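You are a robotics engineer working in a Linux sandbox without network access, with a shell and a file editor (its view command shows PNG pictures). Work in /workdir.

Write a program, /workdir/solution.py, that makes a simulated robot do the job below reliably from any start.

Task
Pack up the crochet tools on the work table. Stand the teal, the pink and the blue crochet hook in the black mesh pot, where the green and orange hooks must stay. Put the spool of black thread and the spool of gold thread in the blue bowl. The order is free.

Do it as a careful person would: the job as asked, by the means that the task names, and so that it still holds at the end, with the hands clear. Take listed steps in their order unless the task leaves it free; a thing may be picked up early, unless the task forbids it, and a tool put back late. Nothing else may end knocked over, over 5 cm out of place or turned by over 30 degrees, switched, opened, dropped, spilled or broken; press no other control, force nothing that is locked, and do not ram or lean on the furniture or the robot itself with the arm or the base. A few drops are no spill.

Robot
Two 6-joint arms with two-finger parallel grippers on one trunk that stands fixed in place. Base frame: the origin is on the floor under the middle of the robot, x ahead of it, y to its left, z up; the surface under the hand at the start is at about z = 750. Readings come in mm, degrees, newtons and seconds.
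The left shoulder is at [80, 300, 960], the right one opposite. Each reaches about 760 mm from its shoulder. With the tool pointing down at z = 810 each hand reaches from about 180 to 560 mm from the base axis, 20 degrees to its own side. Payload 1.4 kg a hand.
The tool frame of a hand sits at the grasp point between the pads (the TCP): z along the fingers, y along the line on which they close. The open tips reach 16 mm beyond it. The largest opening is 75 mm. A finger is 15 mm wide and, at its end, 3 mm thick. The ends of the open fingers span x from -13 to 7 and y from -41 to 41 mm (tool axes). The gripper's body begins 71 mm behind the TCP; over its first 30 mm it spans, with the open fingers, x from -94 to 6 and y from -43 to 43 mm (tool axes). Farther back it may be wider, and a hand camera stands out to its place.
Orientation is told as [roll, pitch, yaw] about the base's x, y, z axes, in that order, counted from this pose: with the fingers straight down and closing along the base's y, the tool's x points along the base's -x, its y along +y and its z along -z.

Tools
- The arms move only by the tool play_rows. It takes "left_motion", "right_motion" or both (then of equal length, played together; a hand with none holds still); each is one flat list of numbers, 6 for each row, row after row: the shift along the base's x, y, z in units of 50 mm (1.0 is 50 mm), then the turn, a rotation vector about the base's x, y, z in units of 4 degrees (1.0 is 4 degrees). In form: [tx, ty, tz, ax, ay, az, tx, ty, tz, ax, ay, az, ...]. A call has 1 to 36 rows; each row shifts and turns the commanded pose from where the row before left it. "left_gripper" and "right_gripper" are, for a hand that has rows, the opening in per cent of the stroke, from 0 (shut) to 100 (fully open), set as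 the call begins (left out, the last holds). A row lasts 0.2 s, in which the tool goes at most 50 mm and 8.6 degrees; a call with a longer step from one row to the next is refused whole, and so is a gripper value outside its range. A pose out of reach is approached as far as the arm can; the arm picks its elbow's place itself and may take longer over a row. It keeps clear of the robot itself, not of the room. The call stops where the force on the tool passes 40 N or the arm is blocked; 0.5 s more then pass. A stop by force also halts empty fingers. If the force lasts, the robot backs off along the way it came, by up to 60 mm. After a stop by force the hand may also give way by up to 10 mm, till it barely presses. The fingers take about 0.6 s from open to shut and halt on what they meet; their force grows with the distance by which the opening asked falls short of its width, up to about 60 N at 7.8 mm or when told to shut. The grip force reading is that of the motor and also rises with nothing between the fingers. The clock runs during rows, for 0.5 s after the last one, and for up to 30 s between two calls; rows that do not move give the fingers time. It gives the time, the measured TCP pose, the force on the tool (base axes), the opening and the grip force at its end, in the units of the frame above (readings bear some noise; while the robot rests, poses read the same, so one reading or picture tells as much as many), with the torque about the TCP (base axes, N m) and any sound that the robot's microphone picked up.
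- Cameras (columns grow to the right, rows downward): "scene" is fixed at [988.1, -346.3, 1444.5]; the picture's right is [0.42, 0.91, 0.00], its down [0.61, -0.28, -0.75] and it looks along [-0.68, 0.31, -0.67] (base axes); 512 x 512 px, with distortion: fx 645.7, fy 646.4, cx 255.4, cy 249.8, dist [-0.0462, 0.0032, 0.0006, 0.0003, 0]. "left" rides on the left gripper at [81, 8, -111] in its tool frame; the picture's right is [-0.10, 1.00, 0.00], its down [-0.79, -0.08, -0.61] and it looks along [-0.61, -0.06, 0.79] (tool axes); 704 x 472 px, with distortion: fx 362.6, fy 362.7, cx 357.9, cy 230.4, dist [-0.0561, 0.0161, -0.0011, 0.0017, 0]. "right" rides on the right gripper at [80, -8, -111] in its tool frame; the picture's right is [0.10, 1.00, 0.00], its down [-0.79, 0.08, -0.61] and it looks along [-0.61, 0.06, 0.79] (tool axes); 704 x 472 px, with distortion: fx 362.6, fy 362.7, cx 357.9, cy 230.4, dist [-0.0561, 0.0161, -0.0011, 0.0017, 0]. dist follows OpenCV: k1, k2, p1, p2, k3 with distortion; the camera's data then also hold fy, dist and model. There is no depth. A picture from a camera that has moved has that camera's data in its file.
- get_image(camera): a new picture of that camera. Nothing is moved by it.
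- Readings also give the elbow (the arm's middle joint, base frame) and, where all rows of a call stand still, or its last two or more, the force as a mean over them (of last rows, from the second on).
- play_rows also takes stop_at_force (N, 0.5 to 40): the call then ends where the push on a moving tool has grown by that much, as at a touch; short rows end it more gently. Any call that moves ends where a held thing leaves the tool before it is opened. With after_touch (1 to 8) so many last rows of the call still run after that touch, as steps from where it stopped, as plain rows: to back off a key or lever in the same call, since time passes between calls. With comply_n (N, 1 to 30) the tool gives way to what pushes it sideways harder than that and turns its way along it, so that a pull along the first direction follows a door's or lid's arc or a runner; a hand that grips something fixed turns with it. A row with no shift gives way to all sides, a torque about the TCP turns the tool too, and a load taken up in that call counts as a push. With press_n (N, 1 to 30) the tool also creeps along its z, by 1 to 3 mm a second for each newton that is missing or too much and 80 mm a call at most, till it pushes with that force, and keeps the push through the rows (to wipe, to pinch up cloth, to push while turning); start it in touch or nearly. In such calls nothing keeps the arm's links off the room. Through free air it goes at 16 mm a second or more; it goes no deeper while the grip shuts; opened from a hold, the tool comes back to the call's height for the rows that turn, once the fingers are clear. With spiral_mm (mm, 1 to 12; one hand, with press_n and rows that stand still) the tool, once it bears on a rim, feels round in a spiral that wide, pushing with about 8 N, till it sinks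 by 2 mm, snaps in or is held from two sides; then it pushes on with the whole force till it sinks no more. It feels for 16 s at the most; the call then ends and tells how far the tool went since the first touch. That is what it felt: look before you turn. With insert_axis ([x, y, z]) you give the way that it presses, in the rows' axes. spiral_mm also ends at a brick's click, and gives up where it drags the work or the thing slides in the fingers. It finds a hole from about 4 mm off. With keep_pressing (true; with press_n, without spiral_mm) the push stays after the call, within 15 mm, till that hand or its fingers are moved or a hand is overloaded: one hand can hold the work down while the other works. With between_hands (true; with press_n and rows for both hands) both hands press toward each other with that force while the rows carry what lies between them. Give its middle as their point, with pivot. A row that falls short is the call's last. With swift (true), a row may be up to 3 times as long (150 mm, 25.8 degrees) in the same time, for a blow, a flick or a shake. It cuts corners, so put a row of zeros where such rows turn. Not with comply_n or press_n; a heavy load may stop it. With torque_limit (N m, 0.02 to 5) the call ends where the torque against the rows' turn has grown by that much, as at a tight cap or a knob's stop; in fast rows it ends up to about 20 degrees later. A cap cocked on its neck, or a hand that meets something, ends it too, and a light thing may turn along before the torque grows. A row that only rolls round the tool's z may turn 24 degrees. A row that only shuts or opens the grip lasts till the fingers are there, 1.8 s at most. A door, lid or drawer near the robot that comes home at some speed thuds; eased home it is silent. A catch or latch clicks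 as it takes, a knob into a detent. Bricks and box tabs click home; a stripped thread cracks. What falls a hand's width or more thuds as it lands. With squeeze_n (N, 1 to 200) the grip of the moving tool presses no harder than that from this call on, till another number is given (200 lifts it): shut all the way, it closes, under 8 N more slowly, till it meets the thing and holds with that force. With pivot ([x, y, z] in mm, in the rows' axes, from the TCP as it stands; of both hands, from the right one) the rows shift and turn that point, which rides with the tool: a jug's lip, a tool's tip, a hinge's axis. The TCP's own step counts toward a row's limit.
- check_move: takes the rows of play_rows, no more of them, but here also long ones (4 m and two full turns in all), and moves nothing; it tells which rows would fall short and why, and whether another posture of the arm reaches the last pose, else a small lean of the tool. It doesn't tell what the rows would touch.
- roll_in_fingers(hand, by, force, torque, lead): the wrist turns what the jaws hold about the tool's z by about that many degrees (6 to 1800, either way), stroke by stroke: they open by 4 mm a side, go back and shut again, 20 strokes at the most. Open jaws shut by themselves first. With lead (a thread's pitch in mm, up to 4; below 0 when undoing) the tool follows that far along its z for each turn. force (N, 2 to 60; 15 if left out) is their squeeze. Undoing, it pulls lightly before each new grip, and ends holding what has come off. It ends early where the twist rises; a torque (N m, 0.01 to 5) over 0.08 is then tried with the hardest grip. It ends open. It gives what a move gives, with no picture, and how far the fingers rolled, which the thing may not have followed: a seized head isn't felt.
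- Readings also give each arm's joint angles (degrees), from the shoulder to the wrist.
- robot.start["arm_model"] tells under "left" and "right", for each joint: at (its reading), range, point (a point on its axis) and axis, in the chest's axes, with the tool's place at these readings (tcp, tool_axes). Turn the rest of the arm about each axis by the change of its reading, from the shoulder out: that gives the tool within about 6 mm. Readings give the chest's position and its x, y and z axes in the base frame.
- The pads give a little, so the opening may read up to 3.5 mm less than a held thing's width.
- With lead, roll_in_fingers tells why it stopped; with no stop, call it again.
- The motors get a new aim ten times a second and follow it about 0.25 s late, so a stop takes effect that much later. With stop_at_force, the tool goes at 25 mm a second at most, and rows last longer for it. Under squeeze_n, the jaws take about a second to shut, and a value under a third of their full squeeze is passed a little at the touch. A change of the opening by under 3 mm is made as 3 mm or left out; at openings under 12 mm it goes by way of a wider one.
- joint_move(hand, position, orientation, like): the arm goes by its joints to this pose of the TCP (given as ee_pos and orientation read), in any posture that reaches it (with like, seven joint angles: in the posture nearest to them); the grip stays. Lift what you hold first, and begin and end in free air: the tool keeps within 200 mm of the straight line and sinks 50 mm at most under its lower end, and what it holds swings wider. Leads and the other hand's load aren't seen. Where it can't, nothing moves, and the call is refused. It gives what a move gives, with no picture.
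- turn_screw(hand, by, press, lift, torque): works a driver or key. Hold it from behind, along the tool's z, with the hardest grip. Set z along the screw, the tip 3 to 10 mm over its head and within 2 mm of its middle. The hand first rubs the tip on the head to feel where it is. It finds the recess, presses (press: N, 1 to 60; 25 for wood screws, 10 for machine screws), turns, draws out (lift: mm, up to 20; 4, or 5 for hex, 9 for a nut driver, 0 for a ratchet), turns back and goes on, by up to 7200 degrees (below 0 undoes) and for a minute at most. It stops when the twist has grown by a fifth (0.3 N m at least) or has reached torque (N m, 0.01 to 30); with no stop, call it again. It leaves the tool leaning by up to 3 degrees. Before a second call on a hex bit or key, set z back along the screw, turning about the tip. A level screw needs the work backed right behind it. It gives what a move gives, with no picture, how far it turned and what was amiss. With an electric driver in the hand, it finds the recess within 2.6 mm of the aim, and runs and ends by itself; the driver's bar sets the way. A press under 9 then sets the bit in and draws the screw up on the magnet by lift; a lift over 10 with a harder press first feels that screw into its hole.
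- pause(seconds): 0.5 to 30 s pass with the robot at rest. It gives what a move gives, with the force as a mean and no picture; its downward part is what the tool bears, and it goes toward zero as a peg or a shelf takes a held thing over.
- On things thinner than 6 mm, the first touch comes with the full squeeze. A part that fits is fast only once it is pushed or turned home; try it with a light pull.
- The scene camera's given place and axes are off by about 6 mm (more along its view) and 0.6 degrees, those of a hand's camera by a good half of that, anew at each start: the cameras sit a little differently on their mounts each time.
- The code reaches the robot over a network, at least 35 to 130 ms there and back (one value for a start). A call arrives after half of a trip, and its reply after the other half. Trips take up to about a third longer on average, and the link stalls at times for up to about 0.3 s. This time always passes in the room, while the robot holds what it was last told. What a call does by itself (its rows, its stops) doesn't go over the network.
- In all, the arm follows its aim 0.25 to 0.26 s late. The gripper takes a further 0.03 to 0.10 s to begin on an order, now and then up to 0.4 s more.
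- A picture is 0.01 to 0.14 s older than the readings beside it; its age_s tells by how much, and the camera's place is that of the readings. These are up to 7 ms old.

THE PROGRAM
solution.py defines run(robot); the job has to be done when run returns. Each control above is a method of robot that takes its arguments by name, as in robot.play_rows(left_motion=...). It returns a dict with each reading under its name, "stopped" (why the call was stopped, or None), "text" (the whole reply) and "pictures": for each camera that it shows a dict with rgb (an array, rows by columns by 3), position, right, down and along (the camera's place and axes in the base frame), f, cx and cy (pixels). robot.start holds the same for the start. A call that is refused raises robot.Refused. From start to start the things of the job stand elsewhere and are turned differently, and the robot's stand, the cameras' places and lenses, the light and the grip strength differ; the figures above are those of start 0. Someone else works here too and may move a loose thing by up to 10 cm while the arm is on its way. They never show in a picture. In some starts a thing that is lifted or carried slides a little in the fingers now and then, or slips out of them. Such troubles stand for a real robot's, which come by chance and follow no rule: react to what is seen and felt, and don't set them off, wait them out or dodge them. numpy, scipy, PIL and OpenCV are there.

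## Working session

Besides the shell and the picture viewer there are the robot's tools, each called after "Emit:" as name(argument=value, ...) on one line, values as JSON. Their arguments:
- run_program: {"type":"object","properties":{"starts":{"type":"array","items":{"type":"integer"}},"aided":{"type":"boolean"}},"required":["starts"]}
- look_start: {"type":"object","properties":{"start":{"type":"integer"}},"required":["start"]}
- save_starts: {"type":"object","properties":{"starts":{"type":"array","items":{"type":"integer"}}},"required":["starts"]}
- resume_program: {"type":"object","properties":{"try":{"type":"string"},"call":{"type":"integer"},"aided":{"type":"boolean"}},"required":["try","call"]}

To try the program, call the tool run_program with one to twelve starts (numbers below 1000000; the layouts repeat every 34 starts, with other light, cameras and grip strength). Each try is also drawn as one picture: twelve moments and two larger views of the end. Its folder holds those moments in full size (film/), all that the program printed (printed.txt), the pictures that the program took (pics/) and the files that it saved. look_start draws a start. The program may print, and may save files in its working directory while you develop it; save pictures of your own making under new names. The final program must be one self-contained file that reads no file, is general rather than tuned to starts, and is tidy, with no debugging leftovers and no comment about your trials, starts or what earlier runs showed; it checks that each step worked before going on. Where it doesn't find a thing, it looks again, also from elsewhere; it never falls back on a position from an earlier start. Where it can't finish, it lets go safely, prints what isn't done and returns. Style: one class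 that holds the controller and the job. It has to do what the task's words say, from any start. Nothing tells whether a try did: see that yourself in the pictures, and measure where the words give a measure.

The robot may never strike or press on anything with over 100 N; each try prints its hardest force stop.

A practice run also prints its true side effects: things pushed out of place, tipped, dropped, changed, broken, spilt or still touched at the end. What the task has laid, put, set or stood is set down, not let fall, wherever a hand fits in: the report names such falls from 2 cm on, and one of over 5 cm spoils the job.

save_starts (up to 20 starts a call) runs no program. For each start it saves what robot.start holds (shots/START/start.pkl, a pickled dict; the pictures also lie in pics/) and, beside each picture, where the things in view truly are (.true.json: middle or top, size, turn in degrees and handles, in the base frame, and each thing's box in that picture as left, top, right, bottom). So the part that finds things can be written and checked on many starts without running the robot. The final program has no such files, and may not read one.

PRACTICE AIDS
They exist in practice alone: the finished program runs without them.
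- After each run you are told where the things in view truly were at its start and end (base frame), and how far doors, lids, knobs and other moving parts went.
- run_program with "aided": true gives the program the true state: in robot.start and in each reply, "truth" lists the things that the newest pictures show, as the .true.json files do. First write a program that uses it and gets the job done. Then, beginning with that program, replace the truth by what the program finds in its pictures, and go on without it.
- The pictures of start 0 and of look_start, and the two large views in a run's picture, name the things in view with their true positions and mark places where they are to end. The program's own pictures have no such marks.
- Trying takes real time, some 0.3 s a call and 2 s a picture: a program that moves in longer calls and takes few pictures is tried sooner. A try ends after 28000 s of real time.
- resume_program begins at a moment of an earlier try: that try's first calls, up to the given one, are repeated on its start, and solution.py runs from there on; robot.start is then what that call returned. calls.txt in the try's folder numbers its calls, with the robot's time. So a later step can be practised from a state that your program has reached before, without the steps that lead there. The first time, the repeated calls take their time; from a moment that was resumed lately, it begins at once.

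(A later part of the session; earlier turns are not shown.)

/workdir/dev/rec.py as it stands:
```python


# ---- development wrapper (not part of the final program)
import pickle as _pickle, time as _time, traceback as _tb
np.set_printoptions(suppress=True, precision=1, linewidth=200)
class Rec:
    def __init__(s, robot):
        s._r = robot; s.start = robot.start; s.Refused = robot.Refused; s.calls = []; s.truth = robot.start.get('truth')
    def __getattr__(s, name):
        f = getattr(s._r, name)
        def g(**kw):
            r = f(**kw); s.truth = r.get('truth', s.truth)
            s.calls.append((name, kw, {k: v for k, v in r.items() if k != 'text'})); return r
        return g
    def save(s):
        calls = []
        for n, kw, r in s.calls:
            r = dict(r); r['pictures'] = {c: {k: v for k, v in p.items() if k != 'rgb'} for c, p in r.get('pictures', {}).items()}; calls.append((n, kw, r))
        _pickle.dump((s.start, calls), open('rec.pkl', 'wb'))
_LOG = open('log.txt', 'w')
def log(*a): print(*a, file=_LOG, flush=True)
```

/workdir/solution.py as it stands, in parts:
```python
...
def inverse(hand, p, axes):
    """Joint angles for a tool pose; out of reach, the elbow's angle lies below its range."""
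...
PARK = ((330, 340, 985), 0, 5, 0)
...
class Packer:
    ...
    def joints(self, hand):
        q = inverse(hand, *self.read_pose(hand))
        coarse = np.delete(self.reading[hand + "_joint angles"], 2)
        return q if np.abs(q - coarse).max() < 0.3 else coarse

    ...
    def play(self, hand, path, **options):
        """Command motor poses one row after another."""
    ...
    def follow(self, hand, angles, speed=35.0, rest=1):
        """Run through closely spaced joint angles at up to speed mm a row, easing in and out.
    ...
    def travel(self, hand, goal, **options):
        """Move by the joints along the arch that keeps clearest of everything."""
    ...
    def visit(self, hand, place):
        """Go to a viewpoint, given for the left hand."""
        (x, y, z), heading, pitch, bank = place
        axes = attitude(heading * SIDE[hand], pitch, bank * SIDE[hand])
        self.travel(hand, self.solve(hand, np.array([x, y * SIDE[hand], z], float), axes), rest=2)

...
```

```bash
cd /workdir && cut -c1-330 $(ls -d runs/* | tail -1)/log.txt
```

```text
down [455.6, -378.1, 787.9] [-0.4, 0.0, 0.5] [-4.2, 1.4, 0.5] None 1.4 | clock: 1.4 left_ee_pos: [397.7, 302.9, 885.0] left_orientation: [0.3, -0.2, 0.0] left_wrist_force: [0.5, -0.5, -0.3] left_torque: [0.02, -0.03, 0.03] left_gripper_width: 75.1 left_grip_force: 0.2 left_joint angles: [-0.3, 26.8, 0.0, 93.2, 59.8, 90.3, -0.3] 
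touch [456.8, -378.4, 766.3] [-0.4, 0.2, 0.5] [3.6, -0.5, -0.5] stopped in row 9 (right hand): the force on the tool changed by as much as was asked; the commanded pose now lies on the row's line, as far along as the tool got 3.8 | clock: 3.8 left_ee_pos: [397.8, 302.9, 885.0] left_orientation: [0.3, -0.2, 0.0] left_wrist_force:
zero [456.7, -378.5, 766.2] [-0.4, 0.2, 0.4] [2.6, -0.4, 0.0] None 5.0 | clock: 5.0 left_ee_pos: [397.8, 302.9, 885.0] left_orientation: [0.3, -0.2, 0.0] left_wrist_force: [0.1, -0.1, -0.1] left_mean force: [-0.13, 0.13, -0.25] left_torque: [-0.01, -0.01, -0.01] left_gripper_width: 75.1 left_grip_force: 0.1 left_joint angles: [-
up [454.7, -378.5, 858.3] [-0.3, 0.9, 0.4] [-1.3, 1.9, -2.5] None 6.4 | clock: 6.4 left_ee_pos: [397.8, 302.9, 885.0] left_orientation: [0.3, -0.2, 0.0] left_wrist_force: [0.9, -0.1, 0.1] left_torque: [-0.01, 0.05, 0.01] left_gripper_width: 75.1 left_grip_force: 0.2 left_joint angles: [-0.3, 26.8, 0.0, 93.2, 59.8, 90.3, -0.3] le
down [457.0, -378.4, 848.0] [-0.5, -0.1, 0.5] [0.3, 0.3, -0.2] None 7.7 | clock: 7.7 left_ee_pos: [397.8, 302.9, 885.0] left_orientation: [0.3, -0.2, 0.0] left_wrist_force: [0.2, 0.7, 1.2] left_mean force: [0.07, 0.42, -0.12] left_torque: [-0.03, 0.0, 0.02] left_gripper_width: 75.1 left_grip_force: 0.0 left_joint angles: [-0.3, 
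jm [400, -330, 900] [401.9, -330.3, 899.6] [-0.2, -5.1, 9.6] [4.7, 0.1, 1.4] None 8.9 | clock: 8.9 left_ee_pos: [397.8, 303.0, 885.0] left_orientation: [0.3, -0.2, 0.0] left_wrist_force: [-0.3, 0.0, -0.3] left_torque: [0.03, -0.01, -0.03] left_gripper_width: 75.1 left_grip_force: 0.1 left_joint angles: [-0.3, 26.8, 0.0, 93.2, 59
zero [401.8, -330.3, 899.6] [-0.2, -5.1, 9.6] [2.9, -1.0, -0.2] None 10.1 | clock: 10.1 left_ee_pos: [397.8, 303.0, 885.0] left_orientation: [0.3, -0.2, 0.0] left_wrist_force: [-0.5, 0.3, 0.8] left_mean force: [0.17, -0.05, -0.17] left_torque: [0.01, 0.0, -0.01] left_gripper_width: 75.1 left_grip_force: 0.1 left_joint angles: [-
up [399.0, -330.6, 933.9] [0.0, -4.2, 9.6] [-0.2, -0.5, -1.0] None 11.5 | clock: 11.5 left_ee_pos: [397.8, 303.0, 885.0] left_orientation: [0.3, -0.2, 0.0] left_wrist_force: [0.4, 0.3, 0.0] left_mean force: [-0.11, 0.12, 0.17] left_torque: [-0.02, 0.01, -0.04] left_gripper_width: 75.1 left_grip_force: 0.1 left_joint angles: [-0.
down [402.1, -330.4, 905.5] [-0.4, -5.8, 9.6] [0.4, 0.3, 1.8] None 12.8 | clock: 12.8 left_ee_pos: [397.8, 303.0, 885.0] left_orientation: [0.3, -0.2, 0.0] left_wrist_force: [0.1, 0.7, -0.7] left_mean force: [-0.13, 0.1, -0.34] left_torque: [-0.01, -0.02, 0.01] left_gripper_width: 75.1 left_grip_force: 0.1 left_joint angles: [-0
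jm [402, -332, 903] [400.7, -332.0, 903.8] [-0.2, -5.3, 9.6] [-2.9, 1.8, -0.2] None 13.7 | clock: 13.7 left_ee_pos: [397.8, 303.0, 885.0] left_orientation: [0.3, -0.2, 0.0] left_wrist_force: [-0.7, -0.4, 0.1] left_torque: [0.01, 0.01, 0.0] left_gripper_width: 75.1 left_grip_force: 0.0 left_joint angles: [-0.3, 26.8, 0.0, 93.2, 5
zero [400.8, -332.0, 903.8] [-0.2, -5.3, 9.7] [-4.3, 1.7, -0.9] None 14.8 | clock: 14.8 left_ee_pos: [397.8, 303.0, 885.0] left_orientation: [0.3, -0.2, 0.0] left_wrist_force: [-0.2, -0.2, -0.1] left_mean force: [0.05, 0.19, 0.14] left_torque: [0.0, 0.02, 0.02] left_gripper_width: 75.1 left_grip_force: 0.0 left_joint angles: [-0
up [400.1, -332.1, 936.9] [0.1, -4.0, 9.7] [0.3, 0.9, -2.0] None 16.2 | clock: 16.2 left_ee_pos: [397.8, 303.0, 885.0] left_orientation: [0.3, -0.2, 0.0] left_wrist_force: [0.5, -0.2, -0.2] left_mean force: [0.04, -0.02, 0.07] left_torque: [0.02, 0.02, 0.05] left_gripper_width: 75.1 left_grip_force: 0.0 left_joint angles: [-0.3,
down [403.8, -331.9, 907.9] [-0.4, -5.8, 9.8] [0.5, -0.5, 1.8] None 17.6 | clock: 17.6 left_ee_pos: [397.8, 303.0, 885.0] left_orientation: [0.3, -0.2, 0.0] left_wrist_force: [0.6, 0.0, -0.6] left_mean force: [-0.3, -0.02, -0.34] left_torque: [0.02, -0.02, 0.02] left_gripper_width: 75.1 left_grip_force: 0.1 left_joint angles: [-
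jm [330, -340, 985] [332.4, -339.3, 986.4] [-0.2, -5.7, 0.5] [-0.6, 0.8, 1.3] None 18.6 | clock: 18.6 left_ee_pos: [397.8, 302.7, 885.0] left_orientation: [0.3, -0.2, 0.0] left_wrist_force: [0.7, 1.1, 0.0] left_torque: [0.01, 0.01, 0.01] left_gripper_width: 75.1 left_grip_force: 0.1 left_joint angles: [-0.3, 26.8, 0.0, 93.2, 59.
zero [331.9, -339.2, 986.5] [-0.2, -5.6, 0.3] [0.8, 1.3, -0.4] None 19.8 | clock: 19.8 left_ee_pos: [397.8, 302.9, 885.0] left_orientation: [0.3, -0.2, 0.0] left_wrist_force: [-0.6, 0.5, -0.4] left_mean force: [-0.16, 0.2, 0.34] left_torque: [-0.05, 0.02, 0.0] left_gripper_width: 75.1 left_grip_force: 0.0 left_joint angles: [-0.
up [328.0, -338.6, 1025.3] [-0.1, -5.3, 0.2] [-2.9, 0.9, -1.8] None 21.1 | clock: 21.1 left_ee_pos: [397.8, 303.0, 885.0] left_orientation: [0.3, -0.2, 0.0] left_wrist_force: [-1.0, 0.7, 0.4] left_mean force: [-0.26, 0.13, 0.14] left_torque: [-0.02, -0.03, 0.02] left_gripper_width: 75.1 left_grip_force: 0.1 left_joint angles: [-
down [330.2, -339.3, 986.1] [-0.1, -5.0, 0.2] [1.8, 0.6, 1.5] None 22.5 | clock: 22.5 left_ee_pos: [397.8, 303.0, 885.0] left_orientation: [0.3, -0.2, 0.0] left_wrist_force: [-0.3, -0.4, 0.0] left_mean force: [0.04, 0.12, 0.14] left_torque: [0.0, -0.02, 0.0] left_gripper_width: 75.1 left_grip_force: 0.1 left_joint angles: [-0.3,
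far [475.0, -341.4, 986.0] [0.2, -5.5, -0.2] [2.9, -0.8, 1.7] None 24.1 | clock: 24.1 left_ee_pos: [397.8, 303.0, 885.0] left_orientation: [0.3, -0.2, 0.0] left_wrist_force: [0.6, 0.3, -0.4] left_torque: [-0.01, -0.03, 0.02] left_gripper_width: 75.1 left_grip_force: 0.0 left_joint angles: [-0.3, 26.8, 0.0, 93.2, 59.8, 90.3, -0.3
back [253.9, -338.9, 983.1] [-0.2, -5.2, -0.2] [2.2, 1.0, 1.7] None 26.1 | clock: 26.1 left_ee_pos: [397.8, 303.0, 885.0] left_orientation: [0.3, -0.2, 0.0] left_wrist_force: [-0.5, -0.6, -0.9] left_mean force: [0.11, 0.0, -0.14] left_torque: [0.0, -0.01, 0.01] left_gripper_width: 75.1 left_grip_force: 0.0 left_joint angles: [-0
```

```bash
cd /workdir && ls runs/009_start0; tail -3 runs/009_start0/calls.txt | cut -c1-900
```

```text
calls.txt
film
film.png
log.txt
pics
printed.txt
solution.py
17 22.5 s play_rows
18 24.1 s play_rows
19 26.1 s play_rows
```

```bash
cd /workdir && cat src/*.py dev/rec.py > solution.py && cat >> solution.py <<'EOF'
def run(robot):
    r = Rec(robot); m = Packer(r); h = 'right'
    def show(tag, rd):
        m.reading = rd; t = rd['text']
        extra = [l for l in t.split('\n') if not l.startswith(('left_', 'right_', 'chest', 'clock'))]
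        log(tag, np.array(rd[h + '_ee_pos']), np.array(rd[h + '_orientation']), 'q', m.joints(h), 'cmdq', inverse(h, *m.command[h]), rd['stopped'], extra, [k for k in rd if not k.startswith(('left_', 'right_', 'chest'))] if extra else '')
    m.visit('right', PARK)
    q0 = np.array([20, 60, 50, 10, 90, 0.])
    m.travel(h, q0); show('start', m.reading)
    for q3 in (40, 30, 25, 20, 17, 15, 13.8, 20, 30):
        q = q0.copy(); q[2] = q3; q[3] = 10 + (50 - q3) / 2; q[1] = 60 + (50 - q3) / 2
        m.follow(h, np.linspace(m.goal[h], q, 10), speed=10, rest=2); show('q3 %s' % q3, m.reading)
    for k in range(6):
        m.play(h, [(m.command[h][0] + np.array([4, 1.5, 0.]), m.command[h][1])] * 3); show('out', m.reading)
    m.play(h, [(m.command[h][0] + k * np.array([8, 3, 0.]), m.command[h][1]) for k in (1, 2, 3, 4, 5, 5, 5)]); show('far', m.reading)
    m.play(h, [(m.command[h][0] - k * np.array([16, 6, 0.]), m.command[h][1]) for k in (1, 2, 3, 4, 5, 5, 5)]); show('back', m.reading); log(m.command[h][0])
EOF
```

```text
(no output)
```

Emit:
run_program(starts=[0], aided=true)

```text
start 0: the program ran to its end; ended at 29 s after 19 calls; force stops 0; side effects: none; picture: runs/010_start0/film.png
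truly, at the start (base frame, mm): crochet hook middle [460.0, 104.0, 752.0], turned 97.0 degrees; hook pot middle [570.0, -270.0, 799.0], turned 0.0 degrees; crochet hook middle [386.0, -252.0, 752.0], turned -90.0 degrees; crochet hook middle [371.0, -84.0, 753.0], turned -85.0 degrees; thread spool middle [674.0, -76.0, 778.0], turned 114.0 degrees; sorting bowl middle [473.0, -145.0, 773.0], turned 93.0 degrees; thread spool middle [510.0, 39.0, 778.0], turned 123.0 degrees; crochet hook middle [561.0, -260.0, 817.0], turned 95.0 degrees; crochet hook middle [577.0, -259.0, 817.0], turned 96.0 degrees; yarn end middle [642.0, -262.0, 751.0]; banded yarn skein middle [612.0, -145.0, 774.0]; fringed eye patch middle [646.0, 229.0, 752.0], its own corners [[531.0, 176.0, 752.0], [728.0, 124.0, 752.0], [765.0, 266.0, 752.0], [573.0, 341.0, 752.0]], 100% lying open; part-used yarn skein middle [686.0, -178.0, 769.0]; wool needle middle [515.0, -10.0, 751.0], turned 158.0 degrees; yarn skein middle [603.0, -41.0, 770.0]; yarn tangle middle [710.0, -112.0, 762.0]
truly, at the end (base frame, mm): crochet hook middle [460.0, 104.0, 752.0], turned 97.0 degrees; hook pot middle [570.0, -270.0, 799.0], turned 0.0 degrees; crochet hook middle [386.0, -252.0, 752.0], turned -90.0 degrees; crochet hook middle [371.0, -84.0, 753.0], turned -85.0 degrees; thread spool middle [674.0, -76.0, 778.0], turned 114.0 degrees; sorting bowl middle [473.0, -145.0, 773.0], turned 93.0 degrees; thread spool middle [510.0, 39.0, 778.0], turned 123.0 degrees; sewing needle middle [747.0, -115.0, 842.0], turned -140.0 degrees; sewing needle middle [766.0, -117.0, 845.0], turned -140.0 degrees; steel pin middle [774.0, -101.0, 842.0], turned -140.0 degrees; banded yarn skein middle [612.0, -145.0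, 774.0]; steel pin middle [776.0, -107.0, 845.0], turned -140.0 degrees; yarn skein middle [603.0, -41.0, 770.0]; thread end middle [774.0, -91.0, 835.0]; steel pin middle [779.0, -104.0, 845.0], turned -140.0 degrees; pincushion middle [766.0, -97.0, 816.0], turned -140.0 degrees
```

```bash
cd /workdir && cut -c1-700 $(ls -d runs/* | tail -1)/log.txt
```

```text
start [702.9 -69.7 909.7] [ -0.5 -59.7  20.4] q [19.7 59.2 50.5 10.6 89.9 -0.3] cmdq [20. 60. 50. 10. 90. -0.] None ["right joints allow a turn about the tool's z of: [120.0, -120.0]"] ['stopped', 'text', 'clock', "right joints allow a turn about the tool's z of", 'truth', 'pictures']
q3 40 [716.9 -63.8 914.3] [ -0.5 -60.6  20.5] q [19.8 64.4 40.1 14.9 89.9 -0.4] cmdq [20. 65. 40. 15. 90.  0.] None ["right joints allow a turn about the tool's z of: [120.0, -120.0]"] ['stopped', 'text', 'clock', "right joints allow a turn about the tool's z of", 'truth', 'pictures']
q3 30 [724.7 -60.8 915.8] [ -0.5 -60.6  20.5] q [19.8 69.4 29.9 20.  89.9 -0.4] cmdq [20. 70. 30. 20. 90.  0.] None ["right joints allow a turn about the tool's z of: [120.0, -120.0]"] ['stopped', 'text', 'clock', "right joints allow a turn about the tool's z of", 'truth', 'pictures']
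q3 25 [726.8 -59.8 915.6] [ -0.5 -60.5  20.5] q [19.8 71.8 25.2 22.5 89.9 -0.3] cmdq [20.  72.5 25.  22.5 90.   0. ] None ["right joints allow a turn about the tool's z of: [120.0, -120.0]"] ['stopped', 'text', 'clock', "right joints allow a turn about the tool's z of", 'truth', 'pictures']
q3 20 [729.4 -58.7 915.9] [ -0.5 -60.7  20.5] q [19.8 75.4 18.1 25.8 89.9 -0.3] cmdq [20. 75. 20. 25. 90.  0.] None ["right joints allow a turn about the tool's z of: [120.0, -120.0]"] ['stopped', 'text', 'clock', "right joints allow a turn about the tool's z of", 'truth', 'pictures']
q3 17 [729.8 -58.5 915.9] [ -0.5 -60.8  20.5] q [19.8 75.7 17.4 26.1 89.9 -0.3] cmdq [20.  76.5 17.  26.5 90.   0. ] None ["right joints allow a turn about the tool's z of: [120.0, -120.0]"] ['stopped', 'text', 'clock', "right joints allow a turn about the tool's z of", 'truth', 'pictures']
q3 15 [729.8 -58.4 916. ] [ -0.5 -60.8  20.5] q [19.8 75.6 17.6 26.  89.9 -0.3] cmdq [20.  77.5 15.  27.5 90.   0. ] None ["right joints allow a turn about the tool's z of: [30.0, -30.0]"] ['stopped', 'text', 'clock', "right joints allow a turn about the tool's z of", 'truth', 'pictures']
q3 13.8 [729.8 -58.3 916. ] [ -0.5 -60.8  20.5] q [19.8 75.7 17.4 26.1 89.9 -0.3] cmdq [20.  78.1 13.8 28.1 90.   0. ] None ["right joints allow a turn about the tool's z of: [120.0, -120.0]"] ['stopped', 'text', 'clock', "right joints allow a turn about the tool's z of", 'truth', 'pictures']
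q3 20 [728.8 -58.6 910.5] [ -0.5 -60.2  20.5] q [19.9 76.1 17.4 26.3 89.9 -0.3] cmdq [20. 75. 20. 25. 90.  0.] None ["right joints allow a turn about the tool's z of: [120.0, -120.0]"] ['stopped', 'text', 'clock', "right joints allow a turn about the tool's z of", 'truth', 'pictures']
q3 30 [723.  -60.6 896.6] [ -0.4 -58.7  20.4] q [19.9 71.7 28.3 21.2 89.9 -0.3] cmdq [20. 70. 30. 20. 90.  0.] None ["right joints allow a turn about the tool's z of: [120.0, -120.0]"] ['stopped', 'text', 'clock', "right joints allow a turn about the tool's z of", 'truth', 'pictures']
out [729.2 -58.2 920.3] [ -0.5 -61.1  20.5] q [19.9 74.1 19.9 24.8 89.9 -0.3] cmdq [20.  74.6 20.9 24.6 90.   0. ] None ["right joints allow a turn about the tool's z of: [120.0, -120.0]"] ['stopped', 'text', 'clock', "right joints allow a turn about the tool's z of", 'truth', 'pictures']
out [729.8 -58.4 915.5] [ -0.5 -60.8  20.5] q [19.8 75.7 17.5 26.  89.9 -0.3] cmdq [20.  84.4  1.  34.6 90.   0. ] None ['right hand out of reach, approached as far as the arm can: row 1 (row 1: the arm is stretched; short by 3.0 mm and 0.0 degrees)', "right joints allow a turn about the tool's z of: [120.0, -120.0]"] ['stopped', 'text', 'clock', 'right hand out of reach, approached as far as the arm can', "right joints allow a turn about the tool's z of", 'truth', 'pictures']
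out [729.7 -58.2 916.5] [ -0.5 -60.9  20.5] q [19.9 75.7 17.3 26.1 89.9 -0.3] cmdq [20.  87.7 -5.7 38.  90.   0. ] None ['right hand out of reach, approached as far as the arm can: row 1 (row 1: the arm is stretched; short by 4.0 mm and 0.0 degrees)', "right joints allow a turn about the tool's z of: [120.0, -120.0]"] ['stopped', 'text', 'clock', 'right hand out of reach, approached as far as the arm can', "right joints allow a turn about the tool's z of", 'truth', 'pictures']
out [730.3 -58.  915. ] [ -0.5 -60.8  20.5] q [19.9 76.2 16.6 26.3 89.9 -0.3] cmdq [ 20.   90.2 -10.6  40.4  90.    0. ] None ['right hand out of reach, approached as far as the arm can: row 1 (row 1: the arm is stretched; short by 4.0 mm and 0.0 degrees)', "right joints allow a turn about the tool's z of: [120.0, -120.0]"] ['stopped', 'text', 'clock', 'right hand out of reach, approached as far as the arm can', "right joints allow a turn about the tool's z of", 'truth', 'pictures']
out [730.3 -58.  915.1] [ -0.5 -60.8  20.5] q [19.9 76.2 16.6 26.3 89.9 -0.3] cmdq [ 20.   92.3 -14.8  42.4  90.    0. ] None ['right hand out of reach, approached as far as the arm can: row 1 (row 1: the arm is stretched; short by 4.0 mm and 0.0 degrees)', "right joints allow a turn about the tool's z of: [120.0, -120.0]"] ['stopped', 'text', 'clock', 'right hand out of reach, approached as far as the arm can', "right joints allow a turn about the tool's z of", 'truth', 'pictures']
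out [730.3 -57.9 915.2] [ -0.5 -60.9  20.5] q [19.9 76.2 16.7 26.2 89.9 -0.3] cmdq [ 20.   94.2 -18.4  44.2  90.    0. ] None ['right hand out of reach, approached as far as the arm can: row 1 (row 1: the arm is stretched; short by 4.0 mm and 0.0 degrees)', "right joints allow a turn about the tool's z of: [120.0, -120.0]"] ['stopped', 'text', 'clock', 'right hand out of reach, approached as far as the arm can', "right joints allow a turn about the tool's z of", 'truth', 'pictures']
far [730.3 -57.9 915.2] [ -0.5 -60.9  20.5] q [19.9 76.2 16.7 26.2 89.9 -0.3] cmdq [ 20.1 107.5 -44.   56.5  90.1   0. ] None ['right hand out of reach, approached as far as the arm can: row 1 (row 1: the arm is stretched; short by 8.0 mm and 0.0 degrees)', "right joints allow a turn about the tool's z of: [120.0, -120.0]"] ['stopped', 'text', 'clock', 'right hand out of reach, approached as far as the arm can', "right joints allow a turn about the tool's z of", 'truth', 'pictures']
back [648.2 -88.2 897.4] [ -0.3 -59.   20.4] q [19.8 44.7 79.6 -3.4 89.8 -0.3] cmdq [20.  61.2 47.2 11.6 90.  -0. ] None ["right joints allow a turn about the tool's z of: [120.0, -120.0]"] ['stopped', 'text', 'clock', "right joints allow a turn about the tool's z of", 'truth', 'pictures']
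[707.3 -64.6 908.6]
```

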